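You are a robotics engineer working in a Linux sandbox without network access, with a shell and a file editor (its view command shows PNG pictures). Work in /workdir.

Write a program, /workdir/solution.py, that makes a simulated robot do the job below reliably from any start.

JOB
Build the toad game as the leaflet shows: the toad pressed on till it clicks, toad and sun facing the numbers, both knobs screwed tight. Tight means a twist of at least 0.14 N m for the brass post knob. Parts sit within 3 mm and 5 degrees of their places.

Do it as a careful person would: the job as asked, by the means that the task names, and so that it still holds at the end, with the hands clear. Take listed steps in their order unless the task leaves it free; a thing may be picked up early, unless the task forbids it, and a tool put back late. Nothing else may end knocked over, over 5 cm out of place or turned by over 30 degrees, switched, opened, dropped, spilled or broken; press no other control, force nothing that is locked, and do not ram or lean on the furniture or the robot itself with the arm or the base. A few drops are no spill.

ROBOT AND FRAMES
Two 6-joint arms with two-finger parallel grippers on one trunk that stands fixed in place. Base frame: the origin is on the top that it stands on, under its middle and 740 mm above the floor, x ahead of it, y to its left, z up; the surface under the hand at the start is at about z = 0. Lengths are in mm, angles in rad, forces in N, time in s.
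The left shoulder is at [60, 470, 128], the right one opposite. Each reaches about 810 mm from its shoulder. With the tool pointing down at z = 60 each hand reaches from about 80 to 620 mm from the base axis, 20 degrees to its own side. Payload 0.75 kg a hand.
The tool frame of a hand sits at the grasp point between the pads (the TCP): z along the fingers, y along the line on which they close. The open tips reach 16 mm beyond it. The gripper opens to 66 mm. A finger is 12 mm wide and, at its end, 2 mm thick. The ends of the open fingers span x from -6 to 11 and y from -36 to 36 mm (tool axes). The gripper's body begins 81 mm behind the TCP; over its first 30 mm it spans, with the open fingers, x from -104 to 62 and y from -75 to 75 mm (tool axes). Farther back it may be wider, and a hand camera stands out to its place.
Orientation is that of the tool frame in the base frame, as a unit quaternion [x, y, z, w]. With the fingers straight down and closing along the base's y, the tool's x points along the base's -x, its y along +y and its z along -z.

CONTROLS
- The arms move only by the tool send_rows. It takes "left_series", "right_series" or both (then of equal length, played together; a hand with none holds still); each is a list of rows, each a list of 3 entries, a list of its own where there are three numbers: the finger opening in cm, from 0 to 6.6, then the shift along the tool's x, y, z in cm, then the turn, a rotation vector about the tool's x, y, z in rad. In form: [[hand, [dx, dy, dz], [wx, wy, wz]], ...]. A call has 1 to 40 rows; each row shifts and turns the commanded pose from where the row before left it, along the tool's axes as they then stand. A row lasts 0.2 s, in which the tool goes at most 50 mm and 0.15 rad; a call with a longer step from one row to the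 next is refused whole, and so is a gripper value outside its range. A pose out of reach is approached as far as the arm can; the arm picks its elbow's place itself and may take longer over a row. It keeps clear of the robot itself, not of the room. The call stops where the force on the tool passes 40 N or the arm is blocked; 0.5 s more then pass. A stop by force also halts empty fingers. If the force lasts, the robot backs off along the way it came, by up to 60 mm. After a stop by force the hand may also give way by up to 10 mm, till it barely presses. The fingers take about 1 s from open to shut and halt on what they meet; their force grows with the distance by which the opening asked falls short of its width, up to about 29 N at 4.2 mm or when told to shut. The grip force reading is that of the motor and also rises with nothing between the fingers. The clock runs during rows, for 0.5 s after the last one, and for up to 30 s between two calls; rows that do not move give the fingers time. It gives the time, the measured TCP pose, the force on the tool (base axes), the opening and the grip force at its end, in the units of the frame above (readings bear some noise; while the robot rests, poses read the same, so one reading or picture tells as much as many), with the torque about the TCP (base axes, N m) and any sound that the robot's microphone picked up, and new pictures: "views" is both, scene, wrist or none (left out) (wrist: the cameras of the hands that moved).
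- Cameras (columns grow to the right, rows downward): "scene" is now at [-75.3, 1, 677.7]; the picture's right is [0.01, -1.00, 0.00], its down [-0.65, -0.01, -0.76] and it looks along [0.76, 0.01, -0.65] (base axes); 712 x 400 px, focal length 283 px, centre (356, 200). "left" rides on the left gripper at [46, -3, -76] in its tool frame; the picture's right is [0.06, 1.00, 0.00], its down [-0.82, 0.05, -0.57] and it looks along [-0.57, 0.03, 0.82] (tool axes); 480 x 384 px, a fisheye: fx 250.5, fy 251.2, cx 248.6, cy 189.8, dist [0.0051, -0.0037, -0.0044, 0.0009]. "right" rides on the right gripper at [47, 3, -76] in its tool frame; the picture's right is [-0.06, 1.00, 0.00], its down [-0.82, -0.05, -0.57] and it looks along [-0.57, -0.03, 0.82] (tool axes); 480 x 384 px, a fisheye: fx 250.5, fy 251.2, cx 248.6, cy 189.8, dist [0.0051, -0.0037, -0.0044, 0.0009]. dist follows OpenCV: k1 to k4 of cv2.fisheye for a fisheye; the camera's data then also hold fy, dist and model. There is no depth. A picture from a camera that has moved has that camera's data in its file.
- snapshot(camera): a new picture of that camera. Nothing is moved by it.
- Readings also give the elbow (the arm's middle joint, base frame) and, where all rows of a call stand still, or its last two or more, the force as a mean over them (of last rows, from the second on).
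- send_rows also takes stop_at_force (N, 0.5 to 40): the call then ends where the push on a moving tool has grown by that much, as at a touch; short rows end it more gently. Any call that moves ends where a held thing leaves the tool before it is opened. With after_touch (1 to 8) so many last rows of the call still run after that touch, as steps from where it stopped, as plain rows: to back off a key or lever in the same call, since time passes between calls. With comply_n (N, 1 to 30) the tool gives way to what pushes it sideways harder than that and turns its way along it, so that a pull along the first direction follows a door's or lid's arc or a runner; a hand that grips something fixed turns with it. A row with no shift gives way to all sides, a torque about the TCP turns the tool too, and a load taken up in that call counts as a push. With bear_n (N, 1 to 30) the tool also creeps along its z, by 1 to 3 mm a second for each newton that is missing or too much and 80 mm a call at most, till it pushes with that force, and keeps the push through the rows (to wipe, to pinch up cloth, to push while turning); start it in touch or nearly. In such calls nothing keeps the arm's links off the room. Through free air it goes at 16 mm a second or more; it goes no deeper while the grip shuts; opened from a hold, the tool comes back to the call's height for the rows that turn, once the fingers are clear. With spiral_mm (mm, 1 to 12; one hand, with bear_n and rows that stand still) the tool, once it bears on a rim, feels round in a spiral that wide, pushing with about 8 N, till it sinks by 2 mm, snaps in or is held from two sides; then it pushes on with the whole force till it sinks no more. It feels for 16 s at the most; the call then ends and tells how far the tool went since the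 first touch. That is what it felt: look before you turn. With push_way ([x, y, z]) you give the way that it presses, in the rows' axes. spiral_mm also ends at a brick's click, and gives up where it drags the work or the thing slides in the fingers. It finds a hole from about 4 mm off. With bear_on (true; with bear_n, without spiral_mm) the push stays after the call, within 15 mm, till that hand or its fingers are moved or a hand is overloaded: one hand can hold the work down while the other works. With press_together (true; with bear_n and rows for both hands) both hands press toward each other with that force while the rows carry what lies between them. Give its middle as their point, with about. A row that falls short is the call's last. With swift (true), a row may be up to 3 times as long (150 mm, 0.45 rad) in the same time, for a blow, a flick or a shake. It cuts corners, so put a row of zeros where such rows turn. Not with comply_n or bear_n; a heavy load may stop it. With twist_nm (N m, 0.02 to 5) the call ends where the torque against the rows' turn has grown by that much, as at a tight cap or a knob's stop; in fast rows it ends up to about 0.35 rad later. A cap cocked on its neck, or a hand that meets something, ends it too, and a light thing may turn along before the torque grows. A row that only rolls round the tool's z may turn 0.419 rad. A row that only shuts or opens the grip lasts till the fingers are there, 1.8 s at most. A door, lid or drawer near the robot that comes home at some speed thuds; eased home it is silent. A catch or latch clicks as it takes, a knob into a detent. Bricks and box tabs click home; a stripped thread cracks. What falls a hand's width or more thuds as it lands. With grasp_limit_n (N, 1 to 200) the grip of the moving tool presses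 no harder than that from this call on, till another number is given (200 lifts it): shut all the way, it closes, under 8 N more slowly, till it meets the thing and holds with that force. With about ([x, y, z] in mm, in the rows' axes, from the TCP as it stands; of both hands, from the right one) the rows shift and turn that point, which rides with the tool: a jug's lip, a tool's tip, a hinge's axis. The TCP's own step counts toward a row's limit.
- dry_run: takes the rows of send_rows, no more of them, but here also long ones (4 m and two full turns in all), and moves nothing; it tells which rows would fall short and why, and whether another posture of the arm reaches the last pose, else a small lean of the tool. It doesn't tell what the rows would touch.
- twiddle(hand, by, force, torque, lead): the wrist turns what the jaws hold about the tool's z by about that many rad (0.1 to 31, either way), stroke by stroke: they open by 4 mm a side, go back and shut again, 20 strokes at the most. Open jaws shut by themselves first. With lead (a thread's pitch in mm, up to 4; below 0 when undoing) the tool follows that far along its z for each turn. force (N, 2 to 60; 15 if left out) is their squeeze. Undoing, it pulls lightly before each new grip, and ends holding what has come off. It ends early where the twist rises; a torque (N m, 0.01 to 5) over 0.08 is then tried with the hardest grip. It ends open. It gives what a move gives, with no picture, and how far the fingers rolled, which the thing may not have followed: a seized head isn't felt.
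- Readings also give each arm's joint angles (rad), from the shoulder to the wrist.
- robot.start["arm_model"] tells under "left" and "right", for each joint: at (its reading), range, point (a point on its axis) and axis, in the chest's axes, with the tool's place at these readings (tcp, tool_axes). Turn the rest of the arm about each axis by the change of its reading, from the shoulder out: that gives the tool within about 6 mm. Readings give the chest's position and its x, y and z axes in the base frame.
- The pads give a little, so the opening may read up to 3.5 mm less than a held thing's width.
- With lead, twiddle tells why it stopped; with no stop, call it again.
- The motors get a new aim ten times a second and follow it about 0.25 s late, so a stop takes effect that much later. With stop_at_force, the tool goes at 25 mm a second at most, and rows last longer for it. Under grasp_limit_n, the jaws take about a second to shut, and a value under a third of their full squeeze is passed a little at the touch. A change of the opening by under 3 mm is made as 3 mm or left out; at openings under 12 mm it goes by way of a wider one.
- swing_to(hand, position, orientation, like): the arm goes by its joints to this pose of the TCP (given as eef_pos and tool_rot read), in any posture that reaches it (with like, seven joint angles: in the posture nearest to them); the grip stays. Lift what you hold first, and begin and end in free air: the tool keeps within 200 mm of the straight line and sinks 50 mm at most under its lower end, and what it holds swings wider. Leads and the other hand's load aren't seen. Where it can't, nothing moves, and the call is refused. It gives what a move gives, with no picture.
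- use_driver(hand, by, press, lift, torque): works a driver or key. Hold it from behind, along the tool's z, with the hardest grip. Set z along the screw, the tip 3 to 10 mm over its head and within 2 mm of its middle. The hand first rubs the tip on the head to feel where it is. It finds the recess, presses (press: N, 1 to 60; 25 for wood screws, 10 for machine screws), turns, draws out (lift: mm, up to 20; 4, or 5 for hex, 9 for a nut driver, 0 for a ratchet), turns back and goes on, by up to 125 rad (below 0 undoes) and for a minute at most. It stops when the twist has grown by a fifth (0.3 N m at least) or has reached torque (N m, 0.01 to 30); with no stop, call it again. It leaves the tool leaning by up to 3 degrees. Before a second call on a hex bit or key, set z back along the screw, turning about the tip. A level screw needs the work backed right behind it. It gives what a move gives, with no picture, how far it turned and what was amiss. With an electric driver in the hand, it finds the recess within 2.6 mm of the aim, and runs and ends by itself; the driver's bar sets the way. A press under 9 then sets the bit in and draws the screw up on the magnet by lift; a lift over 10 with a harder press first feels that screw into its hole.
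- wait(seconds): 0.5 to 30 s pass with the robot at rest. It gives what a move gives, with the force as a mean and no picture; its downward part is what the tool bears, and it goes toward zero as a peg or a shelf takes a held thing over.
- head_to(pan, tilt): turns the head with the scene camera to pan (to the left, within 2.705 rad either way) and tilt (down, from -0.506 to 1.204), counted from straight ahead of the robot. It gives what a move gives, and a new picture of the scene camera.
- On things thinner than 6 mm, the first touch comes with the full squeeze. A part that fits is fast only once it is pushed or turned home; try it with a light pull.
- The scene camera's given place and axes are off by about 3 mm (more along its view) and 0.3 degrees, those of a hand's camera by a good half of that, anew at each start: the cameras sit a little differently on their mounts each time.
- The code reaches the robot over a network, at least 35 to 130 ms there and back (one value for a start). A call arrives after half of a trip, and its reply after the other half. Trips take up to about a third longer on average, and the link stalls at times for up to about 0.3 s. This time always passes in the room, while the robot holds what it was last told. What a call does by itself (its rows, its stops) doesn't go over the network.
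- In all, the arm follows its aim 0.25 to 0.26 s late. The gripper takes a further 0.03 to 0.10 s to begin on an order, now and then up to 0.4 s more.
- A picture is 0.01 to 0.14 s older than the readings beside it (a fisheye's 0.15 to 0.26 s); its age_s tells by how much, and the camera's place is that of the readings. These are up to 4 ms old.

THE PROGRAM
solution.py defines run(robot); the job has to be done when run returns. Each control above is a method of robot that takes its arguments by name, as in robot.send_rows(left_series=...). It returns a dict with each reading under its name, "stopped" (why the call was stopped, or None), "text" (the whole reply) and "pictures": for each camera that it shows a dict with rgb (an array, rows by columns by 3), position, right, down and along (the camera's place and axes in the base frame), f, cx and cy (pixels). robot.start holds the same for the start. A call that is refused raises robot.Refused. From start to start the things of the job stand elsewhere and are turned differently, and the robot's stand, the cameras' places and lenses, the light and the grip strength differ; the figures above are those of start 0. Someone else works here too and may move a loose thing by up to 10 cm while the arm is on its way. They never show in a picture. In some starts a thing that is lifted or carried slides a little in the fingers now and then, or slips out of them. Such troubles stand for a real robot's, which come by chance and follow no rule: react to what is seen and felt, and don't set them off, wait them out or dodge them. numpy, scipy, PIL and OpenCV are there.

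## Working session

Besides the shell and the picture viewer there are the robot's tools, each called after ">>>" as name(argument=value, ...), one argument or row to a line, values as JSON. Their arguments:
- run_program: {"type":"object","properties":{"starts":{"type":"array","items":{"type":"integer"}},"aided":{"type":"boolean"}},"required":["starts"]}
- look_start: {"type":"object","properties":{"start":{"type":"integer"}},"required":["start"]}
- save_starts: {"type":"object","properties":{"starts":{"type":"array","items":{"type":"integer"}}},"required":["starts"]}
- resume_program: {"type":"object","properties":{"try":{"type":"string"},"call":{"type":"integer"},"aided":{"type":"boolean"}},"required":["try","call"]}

Start 0 reads:
t: 0.0
left_eef_pos: [331.0, 122.6, 272.3]
left_tool_rot: [0.002, 1.0, 0.006, -0.004]
left_force: [0.8, 0.3, 0.7]
left_ft_torque: [0.02, 0.01, -0.01]
left_grip_width: 66.0
left_grip_force: 0.2
left_joint angles: [0.909, 0.335, 0.0, 0.963, 0.0, 1.857, 0.902]
left_elbow: [155.2, 348.0, 391.9]
right_eef_pos: [318.3, -151.6, 236.9]
right_tool_rot: [-0.004, 1.0, -0.005, -0.004]
right_force: [0.3, -0.4, 0.4]
right_ft_torque: [0.05, -0.04, 0.02]
right_grip_width: 66.0
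right_grip_force: 0.1
right_joint angles: [0.888, 0.185, 0.0, 1.304, 0.002, 1.667, 0.88]
right_elbow: [132.0, -381.9, 411.9]
chest position: [-0.1, 0.0, 128.1]
chest axes: [[1.0, 0.0004, 0.0], [-0.0004, 1.0, 0.0], [0.0, 0.0, 1.0]]
head pan, tilt: [0.012, 0.705]
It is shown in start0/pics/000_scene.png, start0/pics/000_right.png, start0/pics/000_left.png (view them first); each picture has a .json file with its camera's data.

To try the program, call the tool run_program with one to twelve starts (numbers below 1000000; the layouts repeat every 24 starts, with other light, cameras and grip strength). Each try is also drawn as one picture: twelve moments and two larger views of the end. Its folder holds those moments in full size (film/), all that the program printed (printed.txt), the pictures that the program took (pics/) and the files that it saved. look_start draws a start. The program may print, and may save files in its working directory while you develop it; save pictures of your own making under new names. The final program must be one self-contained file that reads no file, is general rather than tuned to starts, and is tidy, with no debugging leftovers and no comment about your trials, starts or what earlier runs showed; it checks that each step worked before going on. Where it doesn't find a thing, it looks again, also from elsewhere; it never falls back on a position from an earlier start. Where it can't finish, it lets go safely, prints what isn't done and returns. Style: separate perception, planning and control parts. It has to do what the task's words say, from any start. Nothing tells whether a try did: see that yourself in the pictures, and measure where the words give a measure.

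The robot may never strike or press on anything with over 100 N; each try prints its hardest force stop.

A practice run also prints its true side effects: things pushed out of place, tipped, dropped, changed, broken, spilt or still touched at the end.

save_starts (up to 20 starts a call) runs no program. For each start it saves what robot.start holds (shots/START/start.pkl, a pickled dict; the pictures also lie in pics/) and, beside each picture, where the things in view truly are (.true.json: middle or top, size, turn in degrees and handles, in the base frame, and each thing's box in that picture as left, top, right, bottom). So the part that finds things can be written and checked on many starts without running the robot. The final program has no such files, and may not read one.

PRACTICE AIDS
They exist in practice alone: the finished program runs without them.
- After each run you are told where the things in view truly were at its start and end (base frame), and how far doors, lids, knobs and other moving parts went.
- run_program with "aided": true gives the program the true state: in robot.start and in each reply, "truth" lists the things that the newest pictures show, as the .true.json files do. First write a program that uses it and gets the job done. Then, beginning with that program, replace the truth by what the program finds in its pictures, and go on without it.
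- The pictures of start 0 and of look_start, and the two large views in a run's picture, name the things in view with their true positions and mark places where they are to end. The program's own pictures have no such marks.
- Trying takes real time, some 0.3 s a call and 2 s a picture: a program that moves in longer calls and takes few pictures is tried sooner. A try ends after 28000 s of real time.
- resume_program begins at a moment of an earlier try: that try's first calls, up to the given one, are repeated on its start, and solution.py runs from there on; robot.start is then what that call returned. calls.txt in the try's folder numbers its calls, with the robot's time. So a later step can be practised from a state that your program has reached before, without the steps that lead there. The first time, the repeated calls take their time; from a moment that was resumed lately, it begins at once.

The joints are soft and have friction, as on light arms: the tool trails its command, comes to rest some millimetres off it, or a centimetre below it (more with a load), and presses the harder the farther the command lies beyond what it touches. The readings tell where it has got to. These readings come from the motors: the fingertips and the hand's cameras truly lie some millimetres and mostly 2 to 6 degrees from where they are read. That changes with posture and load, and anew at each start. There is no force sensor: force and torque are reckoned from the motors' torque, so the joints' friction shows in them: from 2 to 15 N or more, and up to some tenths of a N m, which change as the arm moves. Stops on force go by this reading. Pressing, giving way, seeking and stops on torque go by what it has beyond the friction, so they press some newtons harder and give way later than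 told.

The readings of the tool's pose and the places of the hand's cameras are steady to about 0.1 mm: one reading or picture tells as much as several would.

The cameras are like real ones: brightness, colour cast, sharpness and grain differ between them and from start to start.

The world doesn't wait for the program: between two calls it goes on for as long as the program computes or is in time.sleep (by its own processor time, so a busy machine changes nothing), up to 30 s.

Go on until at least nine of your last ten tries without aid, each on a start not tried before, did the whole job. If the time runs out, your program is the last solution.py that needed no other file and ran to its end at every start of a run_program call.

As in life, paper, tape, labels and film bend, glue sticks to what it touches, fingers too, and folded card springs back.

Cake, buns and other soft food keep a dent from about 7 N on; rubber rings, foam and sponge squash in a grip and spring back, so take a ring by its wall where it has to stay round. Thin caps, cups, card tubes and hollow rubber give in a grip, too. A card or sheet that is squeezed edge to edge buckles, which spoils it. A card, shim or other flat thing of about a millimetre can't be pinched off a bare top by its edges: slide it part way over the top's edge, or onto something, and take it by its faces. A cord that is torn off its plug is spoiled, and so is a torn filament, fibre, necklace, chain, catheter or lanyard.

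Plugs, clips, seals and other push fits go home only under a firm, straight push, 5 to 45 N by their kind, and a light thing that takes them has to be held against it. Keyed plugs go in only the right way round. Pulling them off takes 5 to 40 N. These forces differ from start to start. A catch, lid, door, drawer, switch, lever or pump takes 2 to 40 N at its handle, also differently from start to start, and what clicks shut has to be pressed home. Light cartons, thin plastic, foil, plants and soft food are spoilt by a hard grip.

```bash
cd /workdir; ls -laR . | head -50; cat start0/pics/*.json; nproc; free -g; python3 -c "import numpy, scipy, cv2, PIL; print(numpy.__version__, scipy.__version__, cv2.__version__, PIL.__version__)"; python3 --version
```

```text
.:
total 16
drwxr-xr-x  4 agent agent 4096 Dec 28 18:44 .
drwxr-xr-x 22 root  root  4096 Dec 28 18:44 ..
drwxr-xr-x  2 agent agent 4096 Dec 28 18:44 pics
drwxr-xr-x  3 agent agent 4096 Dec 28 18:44 start0

./pics:
total 8
drwxr-xr-x 2 agent agent 4096 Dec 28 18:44 .
drwxr-xr-x 4 agent agent 4096 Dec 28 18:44 ..

./start0:
total 12
drwxr-xr-x 3 agent agent 4096 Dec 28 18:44 .
drwxr-xr-x 4 agent agent 4096 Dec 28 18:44 ..
drwxr-xr-x 2 agent agent 4096 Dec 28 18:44 pics

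./start0/pics:
total 964
drwxr-xr-x 2 agent agent   4096 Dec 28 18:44 .
drwxr-xr-x 3 agent agent   4096 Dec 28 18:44 ..
-rw-r--r-- 1 agent agent    272 Jan  1  1970 000_left.json
-rw-r--r-- 1 agent agent 265581 Jan  1  1970 000_left.png
-rw-r--r-- 1 agent agent    274 Jan  1  1970 000_right.json
-rw-r--r-- 1 agent agent 244317 Jan  1  1970 000_right.png
-rw-r--r-- 1 agent agent    193 Jan  1  1970 000_scene.json
-rw-r--r-- 1 agent agent 452184 Jan  1  1970 000_scene.png
{"position": [284.2, 118.9, 348.2], "right": [-0.0569, 0.9983, 0.0122], "down": [0.8213, 0.0398, 0.5691], "along": [0.5677, 0.0424, -0.8222], "f": 250.5, "cx": 248.6, "cy": 189.8, "fy": 251.2, "dist": [0.0051, -0.0037, -0.0044, 0.0009], "model": "fisheye", "age_s": 0.235}{"position": [272.8, -147.8, 313.1], "right": [0.0503, 0.9987, -0.0114], "down": [0.8214, -0.0349, 0.5692], "along": [0.5681, -0.038, -0.8221], "f": 250.5, "cx": 248.6, "cy": 189.8, "fy": 251.2, "dist": [0.0051, -0.0037, -0.0044, 0.0009], "model": "fisheye", "age_s": 0.187}{"position": [-75.3, 1.0, 677.7], "right": [0.0126, -0.9999, 0.0], "down": [-0.6485, -0.0082, -0.7612], "along": [0.7611, 0.0096, -0.6485], "f": 283.4, "cx": 356.0, "cy": 200.0, "age_s": 0.048}2
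               total        used        free      shared  buff/cache   available
Mem:               3           0           3           0           0           3
Swap:              0           0           0
2.3.5 1.16.1 4.12.0 12.3.0
Python 3.13.15
```

View /workdir/start0/pics/000_scene.png

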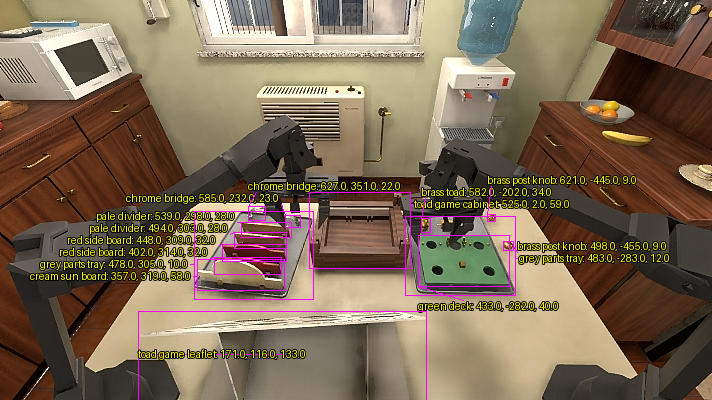

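View /workdir/start0/pics/000_right.png

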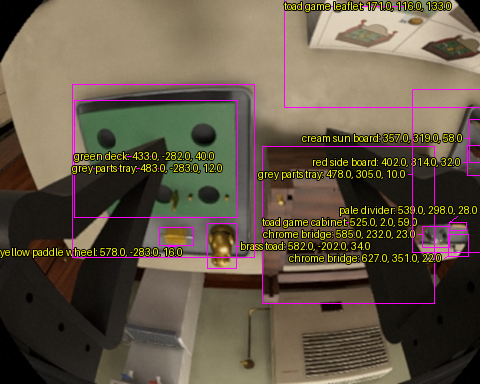

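View /workdir/start0/pics/000_left.png

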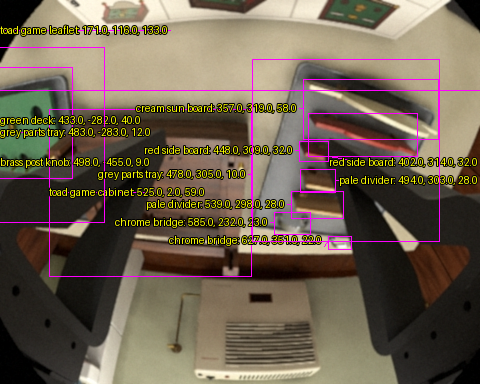

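>>> save_starts(
  starts=[0,1,2,3,4,5,6,7,8,9,10,11,12,13,14,15,16,17,18,19],
)

```text
shots/0: start.pkl, pics/000_scene.true.json, pics/000_right.true.json, pics/000_left.true.json
shots/1: start.pkl, pics/000_scene.true.json, pics/000_right.true.json, pics/000_left.true.json
shots/2: start.pkl, pics/000_scene.true.json, pics/000_right.true.json, pics/000_left.true.json
shots/3: start.pkl, pics/000_scene.true.json, pics/000_right.true.json, pics/000_left.true.json
shots/4: start.pkl, pics/000_scene.true.json, pics/000_right.true.json, pics/000_left.true.json
shots/5: start.pkl, pics/000_scene.true.json, pics/000_right.true.json, pics/000_left.true.json
shots/6: start.pkl, pics/000_scene.true.json, pics/000_right.true.json, pics/000_left.true.json
shots/7: start.pkl, pics/000_scene.true.json, pics/000_right.true.json, pics/000_left.true.json
shots/8: start.pkl, pics/000_scene.true.json, pics/000_right.true.json, pics/000_left.true.json
shots/9: start.pkl, pics/000_scene.true.json, pics/000_right.true.json, pics/000_left.true.json
shots/10: start.pkl, pics/000_scene.true.json, pics/000_right.true.json, pics/000_left.true.json
shots/11: start.pkl, pics/000_scene.true.json, pics/000_right.true.json, pics/000_left.true.json
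shots/12: start.pkl, pics/000_scene.true.json, pics/000_right.true.json, pics/000_left.true.json
shots/13: start.pkl, pics/000_scene.true.json, pics/000_right.true.json, pics/000_left.true.json
shots/14: start.pkl, pics/000_scene.true.json, pics/000_right.true.json, pics/000_left.true.json
shots/15: start.pkl, pics/000_scene.true.json, pics/000_right.true.json, pics/000_left.true.json
shots/16: start.pkl, pics/000_scene.true.json, pics/000_right.true.json, pics/000_left.true.json
shots/17: start.pkl, pics/000_scene.true.json, pics/000_right.true.json, pics/000_left.true.json
shots/18: start.pkl, pics/000_scene.true.json, pics/000_right.true.json, pics/000_left.true.json
shots/19: start.pkl, pics/000_scene.true.json, pics/000_right.true.json, pics/000_left.true.json
```

>>> look_start(
  start=1,
)

```text
t: 0.0
left_eef_pos: [354.9, 681.9, 227.3]
left_tool_rot: [-0.002, 1.0, -0.008, -0.012]
left_force: [-0.9, -0.6, -0.5]
left_ft_torque: [0.04, -0.05, -0.01]
left_grip_width: 66.1
left_grip_force: 0.0
left_joint angles: [-0.623, 0.031, 0.0, 1.536, -0.002, 1.604, -0.62]
left_elbow: [116.1, 509.8, 425.9]
right_eef_pos: [338.3, -244.9, 237.8]
right_tool_rot: [-0.002, 1.0, -0.004, -0.004]
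right_force: [0.4, 0.2, 0.6]
right_ft_torque: [0.01, 0.0, 0.0]
right_grip_width: 66.1
right_grip_force: 0.0
right_joint angles: [0.681, 0.003, 0.0, 1.534, 0.0, 1.616, 0.675]
right_elbow: [106.8, -431.9, 428.0]
chest position: [-0.0, 0.0, 128.0]
chest axes: [[1.0, 0.0, 0.0], [0.0, 1.0, 0.0], [0.0, 0.0, 1.0]]
head pan, tilt: [0.14, 0.642]
pictures: runs/002_start1/pics/000_scene.png, runs/002_start1/pics/000_right.png, runs/002_start1/pics/000_left.png
```

>>> save_starts(
  starts=[20,21,22,23,24,25,26,27,28,29,30,31,32,33,34,35,36,37,38,39],
)

```text
shots/20: start.pkl, pics/000_scene.true.json, pics/000_right.true.json, pics/000_left.true.json
shots/21: start.pkl, pics/000_scene.true.json, pics/000_right.true.json, pics/000_left.true.json
shots/22: start.pkl, pics/000_scene.true.json, pics/000_right.true.json, pics/000_left.true.json
shots/23: start.pkl, pics/000_scene.true.json, pics/000_right.true.json, pics/000_left.true.json
shots/24: start.pkl, pics/000_scene.true.json, pics/000_right.true.json, pics/000_left.true.json
shots/25: start.pkl, pics/000_scene.true.json, pics/000_right.true.json, pics/000_left.true.json
shots/26: start.pkl, pics/000_scene.true.json, pics/000_right.true.json, pics/000_left.true.json
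shots/27: start.pkl, pics/000_scene.true.json, pics/000_right.true.json, pics/000_left.true.json
shots/28: start.pkl, pics/000_scene.true.json, pics/000_right.true.json, pics/000_left.true.json
shots/29: start.pkl, pics/000_scene.true.json, pics/000_right.true.json, pics/000_left.true.json
shots/30: start.pkl, pics/000_scene.true.json, pics/000_right.true.json, pics/000_left.true.json
shots/31: start.pkl, pics/000_scene.true.json, pics/000_right.true.json, pics/000_left.true.json
shots/32: start.pkl, pics/000_scene.true.json, pics/000_right.true.json, pics/000_left.true.json
shots/33: start.pkl, pics/000_scene.true.json, pics/000_right.true.json, pics/000_left.true.json
shots/34: start.pkl, pics/000_scene.true.json, pics/000_right.true.json, pics/000_left.true.json
shots/35: start.pkl, pics/000_scene.true.json, pics/000_right.true.json, pics/000_left.true.json
shots/36: start.pkl, pics/000_scene.true.json, pics/000_right.true.json, pics/000_left.true.json
shots/37: start.pkl, pics/000_scene.true.json, pics/000_right.true.json, pics/000_left.true.json
shots/38: start.pkl, pics/000_scene.true.json, pics/000_right.true.json, pics/000_left.true.json
shots/39: start.pkl, pics/000_scene.true.json, pics/000_right.true.json, pics/000_left.true.json
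```

```bash
cd /workdir; ls -R shots/0 runs; python3 -m json.tool shots/0/pics/000_scene.true.json | tr -d ' \n' ; echo; python3 -c "
import pickle
s=pickle.load(open('shots/0/start.pkl','rb'))
for k,v in s.items():
    if k=='pictures':
        for c,p in v.items(): print(c,{a:(b if a!='rgb' else b.shape) for a,b in p.items()})
    else: print(k,':',v)
"
```

```text
runs:
002_start1

runs/002_start1:
pics

runs/002_start1/pics:
000_left.json
000_left.png
000_right.json
000_right.png
000_scene.json
000_scene.png

shots/0:
pics
start.pkl

shots/0/pics:
000_left.json
000_left.png
000_left.true.json
000_right.json
000_right.png
000_right.true.json
000_scene.json
000_scene.png
000_scene.true.json
{"time_s":0.0,"things":[{"name":"toadgamecabinet","centre":[525.0,2.0,59.0],"size":[268.0,220.0,117.0],"yaw":90.0,"tilt":0,"foot_top_z":[0.0,117.0],"box":[309,192,410,268]},{"name":"creamsunboard","centre":[357.0,319.0,58.0],"size":[232.0,6.0,106.0],"yaw":83.0,"tilt":0,"foot_top_z":[5.0,111.0],"box":[197,259,284,290]},{"name":"redsideboard","centre":[402.0,314.0,32.0],"size":[186.0,6.0,54.0],"yaw":83.0,"tilt":0,"foot_top_z":[5.0,59.0],"box":[214,257,281,274]},{"name":"redsideboard","centre":[448.0,309.0,32.0],"size":[186.0,6.0,54.0],"yaw":83.0,"tilt":0,"foot_top_z":[5.0,59.0],"box":[222,244,286,261]},{"name":"paledivider","centre":[494.0,303.0,28.0],"size":[154.0,6.0,46.0],"yaw":83.0,"tilt":0,"foot_top_z":[5.0,51.0],"box":[234,232,286,248]},{"name":"paledivider","centre":[539.0,298.0,28.0],"size":[154.0,6.0,46.0],"yaw":83.0,"tilt":0,"foot_top_z":[5.0,51.0],"box":[241,222,291,237]},{"name":"greendeck","centre":[433.0,-282.0,40.0],"size":[218.0,170.0,34.0],"yaw":89.0,"tilt":0,"foot_top_z":[23.0,57.0],"box":[418,235,509,286]},{"name":"yellowpaddlewheel","centre":[578.0,-283.0,16.0],"size":[62.0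,22.0,22.0],"yaw":89.0,"tilt":0,"foot_top_z":[5.0,27.0]},{"name":"chromebridge","centre":[585.0,232.0,23.0],"size":[67.0,15.0,37.0],"yaw":83.0,"tilt":0,"foot_top_z":[5.0,42.0],"box":[285,215,300,227]},{"name":"chromebridge","centre":[627.0,351.0,22.0],"size":[67.0,15.0,37.0],"yaw":-53.0,"tilt":6,"foot_top_z":[0.0,43.0],"box":[248,206,265,220]},{"name":"brasstoad","centre":[582.0,-202.0,34.0],"size":[46.0,52.0,57.0],"yaw":89.0,"tilt":0,"foot_top_z":[5.0,62.0],"box":[421,218,430,232]},{"name":"brasspostknob","centre":[498.0,-455.0,9.0],"size":[27.0,27.0,18.0],"yaw":142.0,"tilt":0,"foot_top_z":[0.0,19.0],"box":[503,241,513,250]},{"name":"brasspostknob","centre":[621.0,-445.0,9.0],"size":[27.0,27.0,18.0],"yaw":-131.0,"tilt":0,"foot_top_z":[0.0,19.0],"box":[487,214,495,221]},{"name":"toadgameleaflet","centre":[171.0,116.0,133.0],"size":[420.0,193.0,265.0],"yaw":94.0,"tilt":0,"foot_top_z":[0.0,265.0],"box":[138,311,426,400]},{"name":"greypartstray","centre":[483.0,-283.0,12.0],"size":[260.0,300.0,23.0],"yaw":89.0,"tilt":0,"foot_top_z":[0.0,23.0],"box":[405,216,515,295]},{"name":"greypartstray","centre":[478.0,305.0,10.0],"size":[260.0,300.0,19.0],"yaw":83.0,"tilt":0,"foot_top_z":[0.0,19.0],"box":[194,211,313,299]}]}
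stopped : None
text : t: 0.0
left_eef_pos: [331.0, 122.6, 272.3]
left_tool_rot: [0.002, 1.0, 0.006, -0.004]
left_force: [0.8, 0.3, 0.7]
left_ft_torque: [0.02, 0.01, -0.01]
left_grip_width: 66.0
left_grip_force: 0.2
left_joint angles: [0.909, 0.335, 0.0, 0.963, 0.0, 1.857, 0.902]
left_elbow: [155.2, 348.0, 391.9]
right_eef_pos: [318.3, -151.6, 236.9]
right_tool_rot: [-0.004, 1.0, -0.005, -0.004]
right_force: [0.3, -0.4, 0.4]
right_ft_torque: [0.05, -0.04, 0.02]
right_grip_width: 66.0
right_grip_force: 0.1
right_joint angles: [0.888, 0.185, 0.0, 1.304, 0.002, 1.667, 0.88]
right_elbow: [132.0, -381.9, 411.9]
chest position: [-0.1, 0.0, 128.1]
chest axes: [[1.0, 0.0004, 0.0], [-0.0004, 1.0, 0.0], [0.0, 0.0, 1.0]]
head pan, tilt: [0.012, 0.705]
t : 0.0
left_eef_pos : [331.0, 122.6, 272.3]
left_tool_rot : [0.002, 1.0, 0.006, -0.004]
left_force : [0.8, 0.3, 0.7]
left_ft_torque : [0.02, 0.01, -0.01]
left_grip_width : 66.0
left_grip_force : 0.2
left_joint angles : [0.909, 0.335, 0.0, 0.963, 0.0, 1.857, 0.902]
left_elbow : [155.2, 348.0, 391.9]
right_eef_pos : [318.3, -151.6, 236.9]
right_tool_rot : [-0.004, 1.0, -0.005, -0.004]
right_force : [0.3, -0.4, 0.4]
right_ft_torque : [0.05, -0.04, 0.02]
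right_grip_width : 66.0
right_grip_force : 0.1
right_joint angles : [0.888, 0.185, 0.0, 1.304, 0.002, 1.667, 0.88]
right_elbow : [132.0, -381.9, 411.9]
chest position : [-0.1, 0.0, 128.1]
chest axes : [[1.0, 0.0004, 0.0], [-0.0004, 1.0, 0.0], [0.0, 0.0, 1.0]]
head pan, tilt : [0.012, 0.705]
scene {'position': array([-75.3,   1. , 677.7]), 'right': array([ 0.0126, -0.9999,  0.    ]), 'down': array([-0.6485, -0.0082, -0.7612]), 'along': array([ 0.7611,  0.0096, -0.6485]), 'f': 283.4, 'cx': 356.0, 'cy': 200.0, 'age_s': 0.048, 'rgb': (400, 712, 3)}
right {'position': array([ 272.8, -147.8,  313.1]), 'right': array([ 0.0503,  0.9987, -0.0114]), 'down': array([ 0.8214, -0.0349,  0.5692]), 'along': array([ 0.5681, -0.038 , -0.8221]), 'f': 250.5, 'cx': 248.6, 'cy': 189.8, 'fy': 251.2, 'dist': array([ 0.0051, -0.0037, -0.0044,  0.0009]), 'model': 'fisheye', 'age_s': 0.187, 'rgb': (384, 480, 3)}
left {'position': array([284.2, 118.9, 348.2]), 'right': array([-0.0569,  0.9983,  0.0122]), 'down': array([0.8213, 0.0398, 0.5691]), 'along': array([ 0.5677,  0.0424, -0.8222]), 'f': 250.5, 'cx': 248.6, 'cy': 189.8, 'fy': 251.2, 'dist': array([ 0.0051, -0.0037, -0.0044,  0.0009]), 'model': 'fisheye', 'age_s': 0.235, 'rgb': (384, 480, 3)}
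arm_model : {'left': {'at': [0.90862, 0.33545, 0.0, 0.96395, 0.0, 1.8579, 0.90321], 'range': [[-3.05433, 3.05433], [-1.81514, 1.22173], [0.0, 0.0], [0.03491, 3.10669], [-3.05433, 3.05433], [-1.8326, 2.19911], [-3.05433, 3.05433]], 'point': [[60.0, 470.0, -48.0], [60.0, 470.0, 0.0], [60.0, 470.0, 0.0], [155.3, 347.8, 263.7], [273.8, 195.8, 317.3], [333.0, 119.8, 344.1], [332.0, 121.1, 239.4]], 'axis': [[0.0, 0.0, -1.0], [0.7887, 0.6148, 0.0], [0.0, 0.0, 0.0], [0.7887, 0.6148, 0.0], [-0.5923, 0.7598, -0.268], [0.7887, 0.6148, 0.0], [0.0097, -0.0124, 0.9999]], 'slides': [False, False, False, False, False, False, False], 'tcp': [331.1, 122.3, 144.4], 'tool_axes': [[-0.9999, 0.0046, 0.009], [0.0047, 0.9999, 0.0124], [-0.0089, 0.0124, -0.9999]]}, 'right': {'at': [0.88907, 0.18448, 0.0, 1.30411, 0.00105, 1.66661, 0.88052], 'range': [[-3.05433, 3.05433], [-1.81514, 1.22173], [0.0, 0.0], [0.03491, 3.10669], [-3.05433, 3.05433], [-1.8326, 2.19911], [-3.05433, 3.05433]], 'point': [[60.0, -470.0, -48.0], [60.0, -470.0, 0.0], [60.0, -470.0, 0.0], [131.6, -381.8, 284.0], [257.2, -227.0, 300.4], [320.0, -149.7, 308.6], [319.0, -150.7, 203.9]], 'axis': [[0.0, 0.0, 1.0], [-0.7764, 0.6302, 0.0], [0.0, 0.0, 0.0], [-0.7764, 0.6302, 0.0], [0.6281, 0.7738, 0.082], [-0.7765, 0.6301, 0.001], [-0.0095, -0.0101, -0.9999]], 'slides': [False, False, False, False, False, False, False], 'tcp': [318.2, -151.7, 108.9], 'tool_axes': [[-0.9999, -0.0078, 0.0088], [-0.0079, 0.9999, -0.0101], [-0.0087, -0.0101, -0.9999]]}}
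```

View /workdir/runs/002_start1/pics/000_scene.png

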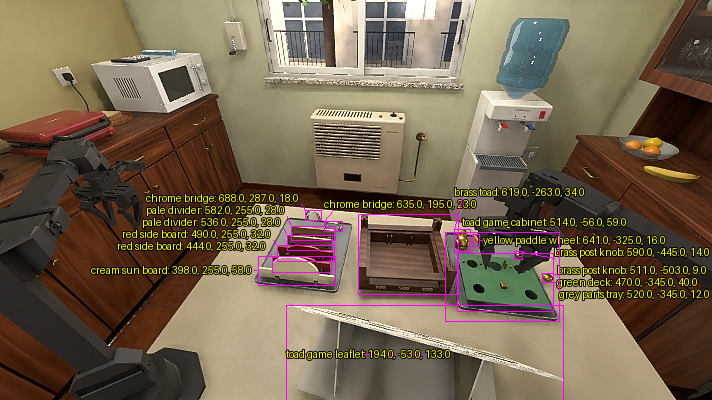

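```bash
cd /workdir; mkdir -p tools view; cat > tools/tab.py <<'E'
import json,pickle,sys
for s in range(int(sys.argv[1]),int(sys.argv[2])):
    th={}
    for c in ['scene','left','right']:
        for t in json.load(open(f'shots/{s}/pics/000_{c}.true.json'))['things']:
            th[(t['name'],tuple(t['centre']))]=t
    st=pickle.load(open(f'shots/{s}/start.pkl','rb'))
    print('==',s,st['left_eef_pos'],st['right_eef_pos'],st['head pan, tilt'],st['pictures']['scene']['position'],st['pictures']['scene']['f'],st['pictures']['left']['f'],st['arm_model']['left']['point'][1],st['chest position'])
    out=[]
    for k in sorted(th):
        t=th[k]
        out.append('%s%s y%d%s'%(t['name'].split()[-1][:5] if 'board' not in t['name'] else t['name'][:3],[int(x) for x in t['centre']],t['yaw'],(' T%d'%t['tilt'] if t['tilt'] else '')))
    print('; '.join(out).replace(', ',','))
E
python3 tools/tab.py 0 26
python3 -c "
import pickle,cv2,numpy as np
ims=[pickle.load(open(f'shots/{s}/start.pkl','rb'))['pictures']['scene']['rgb'] for s in range(24)]
for k in range(2):
    m=np.vstack([np.hstack(ims[k*12+i*3:k*12+i*3+3]) for i in range(4)])
    cv2.imwrite(f'view/m{k}.png',m[:,:,::-1])
"
```

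```text
== 0 [331.0, 122.6, 272.3] [318.3, -151.6, 236.9] [0.012, 0.705] [-75.3   1.  677.7] 283.4 250.5 [60.0, 470.0, 0.0] [-0.1, 0.0, 128.1]
knob[498,-455,9] y142; knob[621,-445,9] y-131; toad[582,-202,34] y89; bridg[585,232,23] y83; bridg[627,351,22] y-53 T6; cre[357,319,58] y83; deck[433,-282,40] y89; tray[478,305,10] y83; tray[483,-283,12] y89; divid[494,303,28] y83; divid[539,298,28] y83; red[402,314,32] y83; red[448,309,32] y83; cabin[525,2,59] y90; leafl[171,116,133] y94; wheel[578,-283,16] y89
== 1 [354.9, 681.9, 227.3] [338.3, -244.9, 237.8] [0.14, 0.642] [-73.8  12.1 683.1] 262.3 250.5 [60.0, 470.0, 0.0] [-0.0, 0.0, 128.0]
knob[511,-503,9] y-95; knob[590,-445,14] y90; toad[619,-263,34] y90; bridg[635,195,23] y90; bridg[688,287,18] y79; cre[398,255,58] y90; deck[470,-345,40] y90; tray[520,-345,12] y90; divid[536,255,28] y90; divid[582,255,28] y90; red[444,255,32] y90; red[490,255,32] y90; cabin[514,-56,59] y-85; leafl[194,-53,133] y83; wheel[641,-325,16] y19
== 2 [341.1, 700.8, 257.6] [308.9, -734.2, 230.2] [0.11, 0.656] [-74.    9.5 681.9] 252.0 250.5 [60.0, 470.0, 0.0] [-0.0, 0.1, 127.9]
knob[612,-354,14] y178; knob[652,-502,9] y-54; toad[621,-259,34] y90; bridg[634,328,23] y-157; bridg[635,195,23] y90; cre[398,255,58] y90; deck[472,-341,40] y90; divid[536,255,28] y90; divid[582,255,28] y90; red[444,255,32] y90; red[490,255,32] y90; cabin[575,-43,59] y-158; wheel[531,-499,11] y0
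== 3 [337.4, 703.9, 227.4] [316.8, -155.5, 236.9] [-0.126, 0.829] [-81.3  -9.9 667.6] 240.2 250.5 [60.0, 470.0, 0.0] [-0.1, -0.2, 128.0]
knob[590,-445,14] y90; knob[633,-337,14] y-85; toad[619,-263,34] y90; bridg[633,338,23] y96; bridg[637,201,23] y92; cre[398,253,58] y92; deck[470,-345,40] y90; tray[520,-345,12] y90; divid[536,258,28] y92; divid[582,259,28] y92; red[444,254,32] y92; red[490,256,32] y92; cabin[524,-44,59] y80; leafl[202,-52,133] y91; wheel[636,-505,11] y-24
== 4 [322.8, 141.2, 236.3] [318.8, -150.1, 237.3] [-0.026, 0.614] [-72.   -2.3 685.5] 259.6 250.5 [60.0, 470.0, 0.0] [-0.1, 0.1, 128.2]
knob[539,-396,9] y-7; knob[590,-345,14] y90; toad[619,-163,34] y90; bridg[635,295,23] y90; bridg[716,344,7] y75 T94; cre[398,355,58] y90; deck[470,-245,40] y90; tray[520,-245,12] y90; tray[520,355,10] y90; divid[536,355,28] y90; divid[582,355,28] y90; red[444,355,32] y90; red[490,355,32] y90; cabin[577,58,59] y-85; leafl[195,38,133] y79; wheel[616,-283,16] y-71
== 5 [325.1, 135.9, 235.5] [280.3, -68.0, 271.7] [-0.005, 0.829] [-8.080e+01 -5.000e-01  6.675e+02] 268.1 250.5 [60.0, 470.0, 0.0] [-0.0, 0.2, 127.9]
knob[498,-403,9] y123; knob[638,-403,9] y88; toad[596,-162,34] y90; bridg[635,295,23] y90; bridg[678,381,22] y144 T6; cre[398,355,58] y90; deck[447,-244,40] y90; tray[497,-244,12] y90; tray[520,355,10] y90; divid[536,355,28] y90; divid[582,355,28] y90; red[444,355,32] y90; red[490,355,32] y90; cabin[453,65,59] y93; leafl[211,11,133] y92; wheel[582,-292,16] y-94
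== 6 [299.7, 742.5, 228.6] [331.8, -119.2, 236.7] [0.265, 0.721] [-78.8  22.  676.5] 291.3 250.5 [60.0, 470.0, 0.0] [-0.0, 0.0, 127.9]
knob[584,-337,14] y88; knob[594,-401,9] y84; toad[618,-156,34] y88; bridg[635,295,23] y90; bridg[676,433,22] y-132 T6; cre[398,355,58] y90; deck[467,-234,40] y88; tray[517,-235,12] y88; divid[536,355,28] y90; divid[582,355,28] y90; red[444,355,32] y90; red[490,355,32] y90; cabin[470,69,59] y12; leafl[191,23,133] y88; wheel[615,-269,16] y-78
== 7 [331.2, 120.2, 236.0] [321.9, -721.5, 228.9] [0.171, 0.874] [-84.2  13.1 664. ] 247.5 250.5 [60.0, 470.0, 0.0] [0.0, -0.0, 128.2]
knob[516,-442,9] y95; knob[576,-381,14] y90; toad[604,-199,34] y90; bridg[635,245,23] y90; bridg[681,400,18] y-90; cre[398,305,58] y90; deck[456,-281,40] y90; tray[520,305,10] y90; divid[536,305,28] y90; divid[582,305,28] y90; red[444,305,32] y90; red[490,305,32] y90; cabin[555,-2,59] y160; leafl[201,-95,133] y94; wheel[632,-341,16] y-59
== 8 [345.8, 693.8, 227.8] [305.2, -177.0, 237.2] [-0.068, 0.897] [-84.5  -5.2 662.3] 305.8 250.5 [60.0, 470.0, 0.0] [0.1, 0.0, 128.0]
knob[497,-503,9] y-28; toad[569,-263,34] y90; bridg[585,195,23] y90; bridg[628,336,22] y-37 T6; cre[348,255,58] y90; deck[420,-345,40] y90; tray[470,-345,12] y90; divid[486,255,28] y90; divid[532,255,28] y90; red[394,255,32] y90; red[440,255,32] y90; cabin[452,-42,59] y-159; leafl[163,-29,133] y90; wheel[585,-323,16] y151
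== 9 [298.6, 744.6, 263.4] [350.2, -690.2, 266.6] [0.016, 0.92] [-85.6   1.1 660.5] 299.2 250.5 [60.0, 470.0, 0.0] [0.1, 0.1, 128.0]
knob[465,-403,9] y-165; knob[637,-400,9] y-13; toad[647,-158,34] y87; bridg[637,304,23] y86; bridg[643,450,23] y-124; cre[405,382,58] y86; deck[494,-232,40] y87; divid[543,371,28] y86; divid[589,367,28] y86; red[451,378,32] y86; red[497,375,32] y86; cabin[480,73,59] y-178; wheel[639,-240,16] y87
== 10 [327.7, 130.6, 257.5] [331.0, -122.5, 236.2] [0.222, 0.979] [-90.9  15.5 656.2] 304.2 250.5 [60.0, 470.0, 0.0] [-0.1, -0.1, 128.0]
knob[560,-404,9] y16; knob[613,-404,9] y81; toad[598,-154,34] y88; bridg[641,259,23] y84; bridg[678,342,22] y-24 T6; cre[412,345,58] y84; deck[446,-231,40] y88; tray[496,-233,12] y88; tray[534,332,10] y84; divid[550,330,28] y84; divid[595,325,28] y84; red[458,340,32] y84; red[504,335,32] y84; cabin[471,37,59] y177; leafl[200,82,133] y95; wheel[594,-278,16] y-179
== 11 [334.8, 110.6, 235.1] [328.1, -128.6, 234.9] [0.188, 0.672] [-75.5  16.1 680.5] 243.0 250.5 [60.0, 470.0, 0.0] [0.0, -0.0, 128.2]
knob[505,-447,9] y88; knob[589,-309,14] y-49; toad[579,-201,34] y89; bridg[585,245,23] y90; bridg[635,278,18] y105; cre[348,305,58] y90; deck[429,-280,40] y89; tray[470,305,10] y90; tray[479,-281,12] y89; divid[486,305,28] y90; divid[532,305,28] y90; red[394,305,32] y90; red[440,305,32] y90; cabin[434,6,59] y91; leafl[174,124,133] y92; wheel[596,-449,11] y43
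== 12 [331.8, 711.3, 226.5] [320.8, -148.5, 236.1] [-0.051, 0.801] [-79.5  -4.  669.7] 313.0 250.5 [60.0, 470.0, 0.0] [0.1, -0.1, 128.2]
knob[525,-452,9] y26; toad[569,-213,34] y90; bridg[614,241,23] y86; bridg[622,361,23] y86; cre[381,316,58] y86; deck[420,-295,40] y90; tray[470,-295,12] y90; divid[519,307,28] y86; divid[565,304,28] y86; red[427,313,32] y86; red[473,310,32] y86; cabin[463,-3,59] y85; leafl[185,119,133] y86; wheel[579,-264,16] y-2
== 13 [349.7, 688.9, 227.8] [316.9, -155.0, 237.0] [-0.049, 0.934] [-86.4  -3.6 659.5] 246.3 250.5 [60.0, 470.0, 0.0] [-0.0, 0.0, 128.1]
knob[611,-503,9] y105; knob[655,-408,14] y90; toad[638,-261,34] y90; bridg[635,195,23] y90; bridg[683,314,22] y1 T6; cre[398,255,58] y90; deck[490,-344,40] y90; tray[540,-344,12] y90; divid[536,255,28] y90; divid[582,255,28] y90; red[444,255,32] y90; red[490,255,32] y90; cabin[473,-73,59] y175; leafl[196,-2,133] y93; wheel[655,-344,16] y-114
== 14 [345.2, 70.4, 235.4] [287.3, -205.5, 275.1] [0.038, 0.754] [-77.4   3.2 673.6] 266.3 250.5 [60.0, 470.0, 0.0] [0.1, -0.1, 127.8]
knob[468,-504,9] y12; toad[569,-263,34] y90; bridg[591,192,23] y86; bridg[599,286,23] y-39; cre[358,267,58] y86; deck[420,-345,40] y90; tray[470,-345,12] y90; tray[480,259,10] y86; divid[496,258,28] y86; divid[542,255,28] y86; red[404,264,32] y86; red[450,261,32] y86; cabin[524,-57,59] y-171; leafl[181,-12,133] y91; wheel[554,-368,16] y7
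== 15 [307.1, 174.9, 280.3] [337.2, -103.2, 235.8] [0.035, 0.878] [-83.3   2.7 663.7] 283.1 250.5 [60.0, 470.0, 0.0] [0.2, 0.0, 127.9]
knob[590,-345,14] y90; knob[608,-293,14] y55; toad[619,-163,34] y90; bridg[643,296,23] y91; bridg[691,374,22] y177 T6; cre[404,351,58] y91; deck[470,-245,40] y90; tray[520,-245,12] y90; tray[526,354,10] y91; divid[542,354,28] y91; divid[588,355,28] y91; red[450,352,32] y91; red[496,353,32] y91; cabin[483,47,59] y16; leafl[200,-38,133] y92; wheel[540,-397,11] y18
== 16 [302.2, 740.8, 228.9] [336.6, -105.8, 265.0] [0.134, 0.789] [-79.6  10.8 670.8] 266.9 250.5 [60.0, 470.0, 0.0] [0.2, 0.2, 128.1]
knob[460,-401,9] y-141; knob[591,-400,9] y-40; toad[621,-159,34] y87; bridg[613,297,23] y72; bridg[634,372,23] y140; cre[405,426,58] y72; deck[468,-233,40] y87; tray[518,-236,12] y87; divid[536,384,28] y72; divid[580,370,28] y72; red[449,412,32] y72; red[493,398,32] y72; cabin[531,70,59] y-1; leafl[198,65,133] y89; wheel[600,-215,16] y-23
== 17 [340.0, 93.8, 235.7] [325.3, -135.4, 236.8] [0.12, 0.674] [-74.6  10.3 680.5] 267.0 250.5 [60.0, 470.0, 0.0] [0.1, 0.0, 128.0]
knob[567,-422,14] y-90; knob[616,-427,14] y82; toad[620,-279,34] y82; bridg[645,186,23] y89; bridg[672,302,22] y44 T6; cre[408,248,58] y89; deck[461,-341,40] y82; tray[511,-347,12] y82; tray[530,247,10] y89; divid[546,247,28] y89; divid[592,247,28] y89; red[454,248,32] y89; red[500,248,32] y89; cabin[566,-36,59] y174; leafl[182,-37,133] y87; wheel[605,-360,16] y82
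== 18 [307.6, 735.7, 228.0] [333.2, -115.1, 235.5] [0.117, 0.892] [-84.6   8.8 662.7] 283.7 250.5 [60.0, 470.0, 0.0] [0.0, -0.1, 127.9]
knob[585,-367,14] y100; knob[643,-365,14] y-85; toad[583,-183,34] y100; bridg[646,421,23] y91; bridg[648,301,23] y91; cre[410,357,58] y91; deck[450,-288,40] y100; tray[499,-280,12] y100; divid[548,359,28] y91; divid[594,360,28] y91; red[456,358,32] y91; red[502,358,32] y91; cabin[554,50,59] y84; leafl[196,96,133] y95; wheel[587,-299,16] y-171
== 19 [345.4, 696.3, 267.8] [319.9, -148.4, 271.6] [-0.03, 0.759] [-77.5  -2.4 673.2] 277.7 250.5 [60.0, 470.0, 0.0] [0.1, -0.1, 128.1]
knob[609,-408,14] y88; knob[676,-505,9] y-40; toad[598,-261,34] y88; bridg[635,195,23] y90; bridg[635,315,23] y90; cre[398,255,58] y90; deck[447,-337,40] y88; tray[497,-339,12] y88; divid[536,255,28] y90; divid[582,255,28] y90; red[444,255,32] y90; red[490,255,32] y90; cabin[541,-39,59] y-165; leafl[188,-158,133] y88
== 20 [329.9, 713.2, 227.8] [315.7, -157.5, 277.9] [0.052, 0.688] [-74.7   4.4 679.3] 287.0 250.5 [60.0, 470.0, 0.0] [-0.1, -0.1, 128.0]
knob[455,-453,9] y107; knob[584,-390,14] y158; toad[569,-213,34] y90; bridg[627,374,23] y-142; bridg[628,224,23] y89; cre[392,289,58] y89; deck[420,-295,40] y90; tray[470,-295,12] y90; divid[530,286,28] y89; divid[576,285,28] y89; red[438,288,32] y89; red[484,287,32] y89; cabin[499,-9,59] y-171; leafl[187,9,133] y91; wheel[565,-295,16] y90
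== 21 [320.2, 147.5, 236.1] [312.3, -162.6, 237.1] [0.072, 0.894] [-84.4   5.5 662.5] 310.8 250.5 [60.0, 470.0, 0.0] [0.0, -0.1, 128.1]
knob[567,-313,14] y-20; knob[585,-360,14] y90; toad[569,-213,34] y90; bridg[549,220,23] y66; bridg[580,295,23] y116; cre[356,370,58] y66; deck[420,-295,40] y90; tray[467,321,10] y66; tray[470,-295,12] y90; divid[482,315,28] y66; divid[524,296,28] y66; red[398,351,32] y66; red[440,333,32] y66; cabin[500,-20,59] y171; leafl[182,-92,133] y90; wheel[463,-453,11] y3
== 22 [327.5, 132.2, 266.4] [326.9, -132.7, 236.5] [-0.091, 0.929] [-86.3  -6.6 660. ] 300.1 250.5 [60.0, 470.0, 0.0] [0.1, -0.2, 128.0]
knob[519,-500,9] y62; knob[631,-398,14] y178; toad[619,-263,34] y90; bridg[635,195,23] y90; bridg[656,340,22] y176 T6; cre[398,255,58] y90; deck[470,-345,40] y90; tray[520,-345,12] y90; tray[520,255,10] y90; divid[536,255,28] y90; divid[582,255,28] y90; red[444,255,32] y90; red[490,255,32] y90; cabin[449,-47,59] y100; leafl[200,-68,133] y89; wheel[636,-339,16] y155
== 23 [339.2, 97.7, 266.5] [302.0, -741.0, 227.0] [0.138, 0.726] [-76.9  11.5 676. ] 284.4 250.5 [60.0, 470.0, 0.0] [0.1, -0.0, 128.0]
knob[585,-430,14] y111; knob[664,-503,9] y135; toad[619,-263,34] y90; bridg[632,196,23] y87; bridg[675,333,22] y-56 T6; cre[398,269,58] y87; deck[470,-345,40] y90; tray[520,262,10] y87; divid[536,261,28] y87; divid[582,259,28] y87; red[444,266,32] y87; red[490,264,32] y87; cabin[471,-44,59] y166; leafl[197,-9,133] y91; wheel[615,-345,16] y90
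== 24 [332.1, 118.2, 236.1] [312.4, -164.4, 261.5] [0.157, 0.792] [-80.   12.7 670.5] 244.4 250.5 [60.0, 470.0, 0.0] [0.2, 0.1, 128.0]
knob[498,-455,9] y142; knob[621,-445,9] y-131; toad[582,-202,34] y89; bridg[585,232,23] y83; bridg[627,351,22] y-53 T6; cre[357,319,58] y83; deck[433,-282,40] y89; tray[478,305,10] y83; tray[483,-283,12] y89; divid[494,303,28] y83; divid[539,298,28] y83; red[402,314,32] y83; red[448,309,32] y83; cabin[525,2,59] y90; leafl[171,116,133] y94; wheel[578,-283,16] y89
== 25 [354.7, 682.1, 227.9] [350.3, -226.3, 237.4] [-0.091, 0.871] [-83.3  -7.1 664.3] 271.2 250.5 [60.0, 470.0, 0.0] [-0.0, -0.2, 128.0]
knob[511,-502,9] y-95; toad[619,-263,34] y90; bridg[635,195,23] y90; bridg[688,287,18] y79; cre[398,255,58] y90; deck[470,-345,40] y90; tray[520,-345,12] y90; divid[536,255,28] y90; divid[582,255,28] y90; red[444,255,32] y90; red[490,255,32] y90; cabin[514,-55,59] y-85; leafl[194,-53,133] y83; wheel[641,-325,16] y19
```

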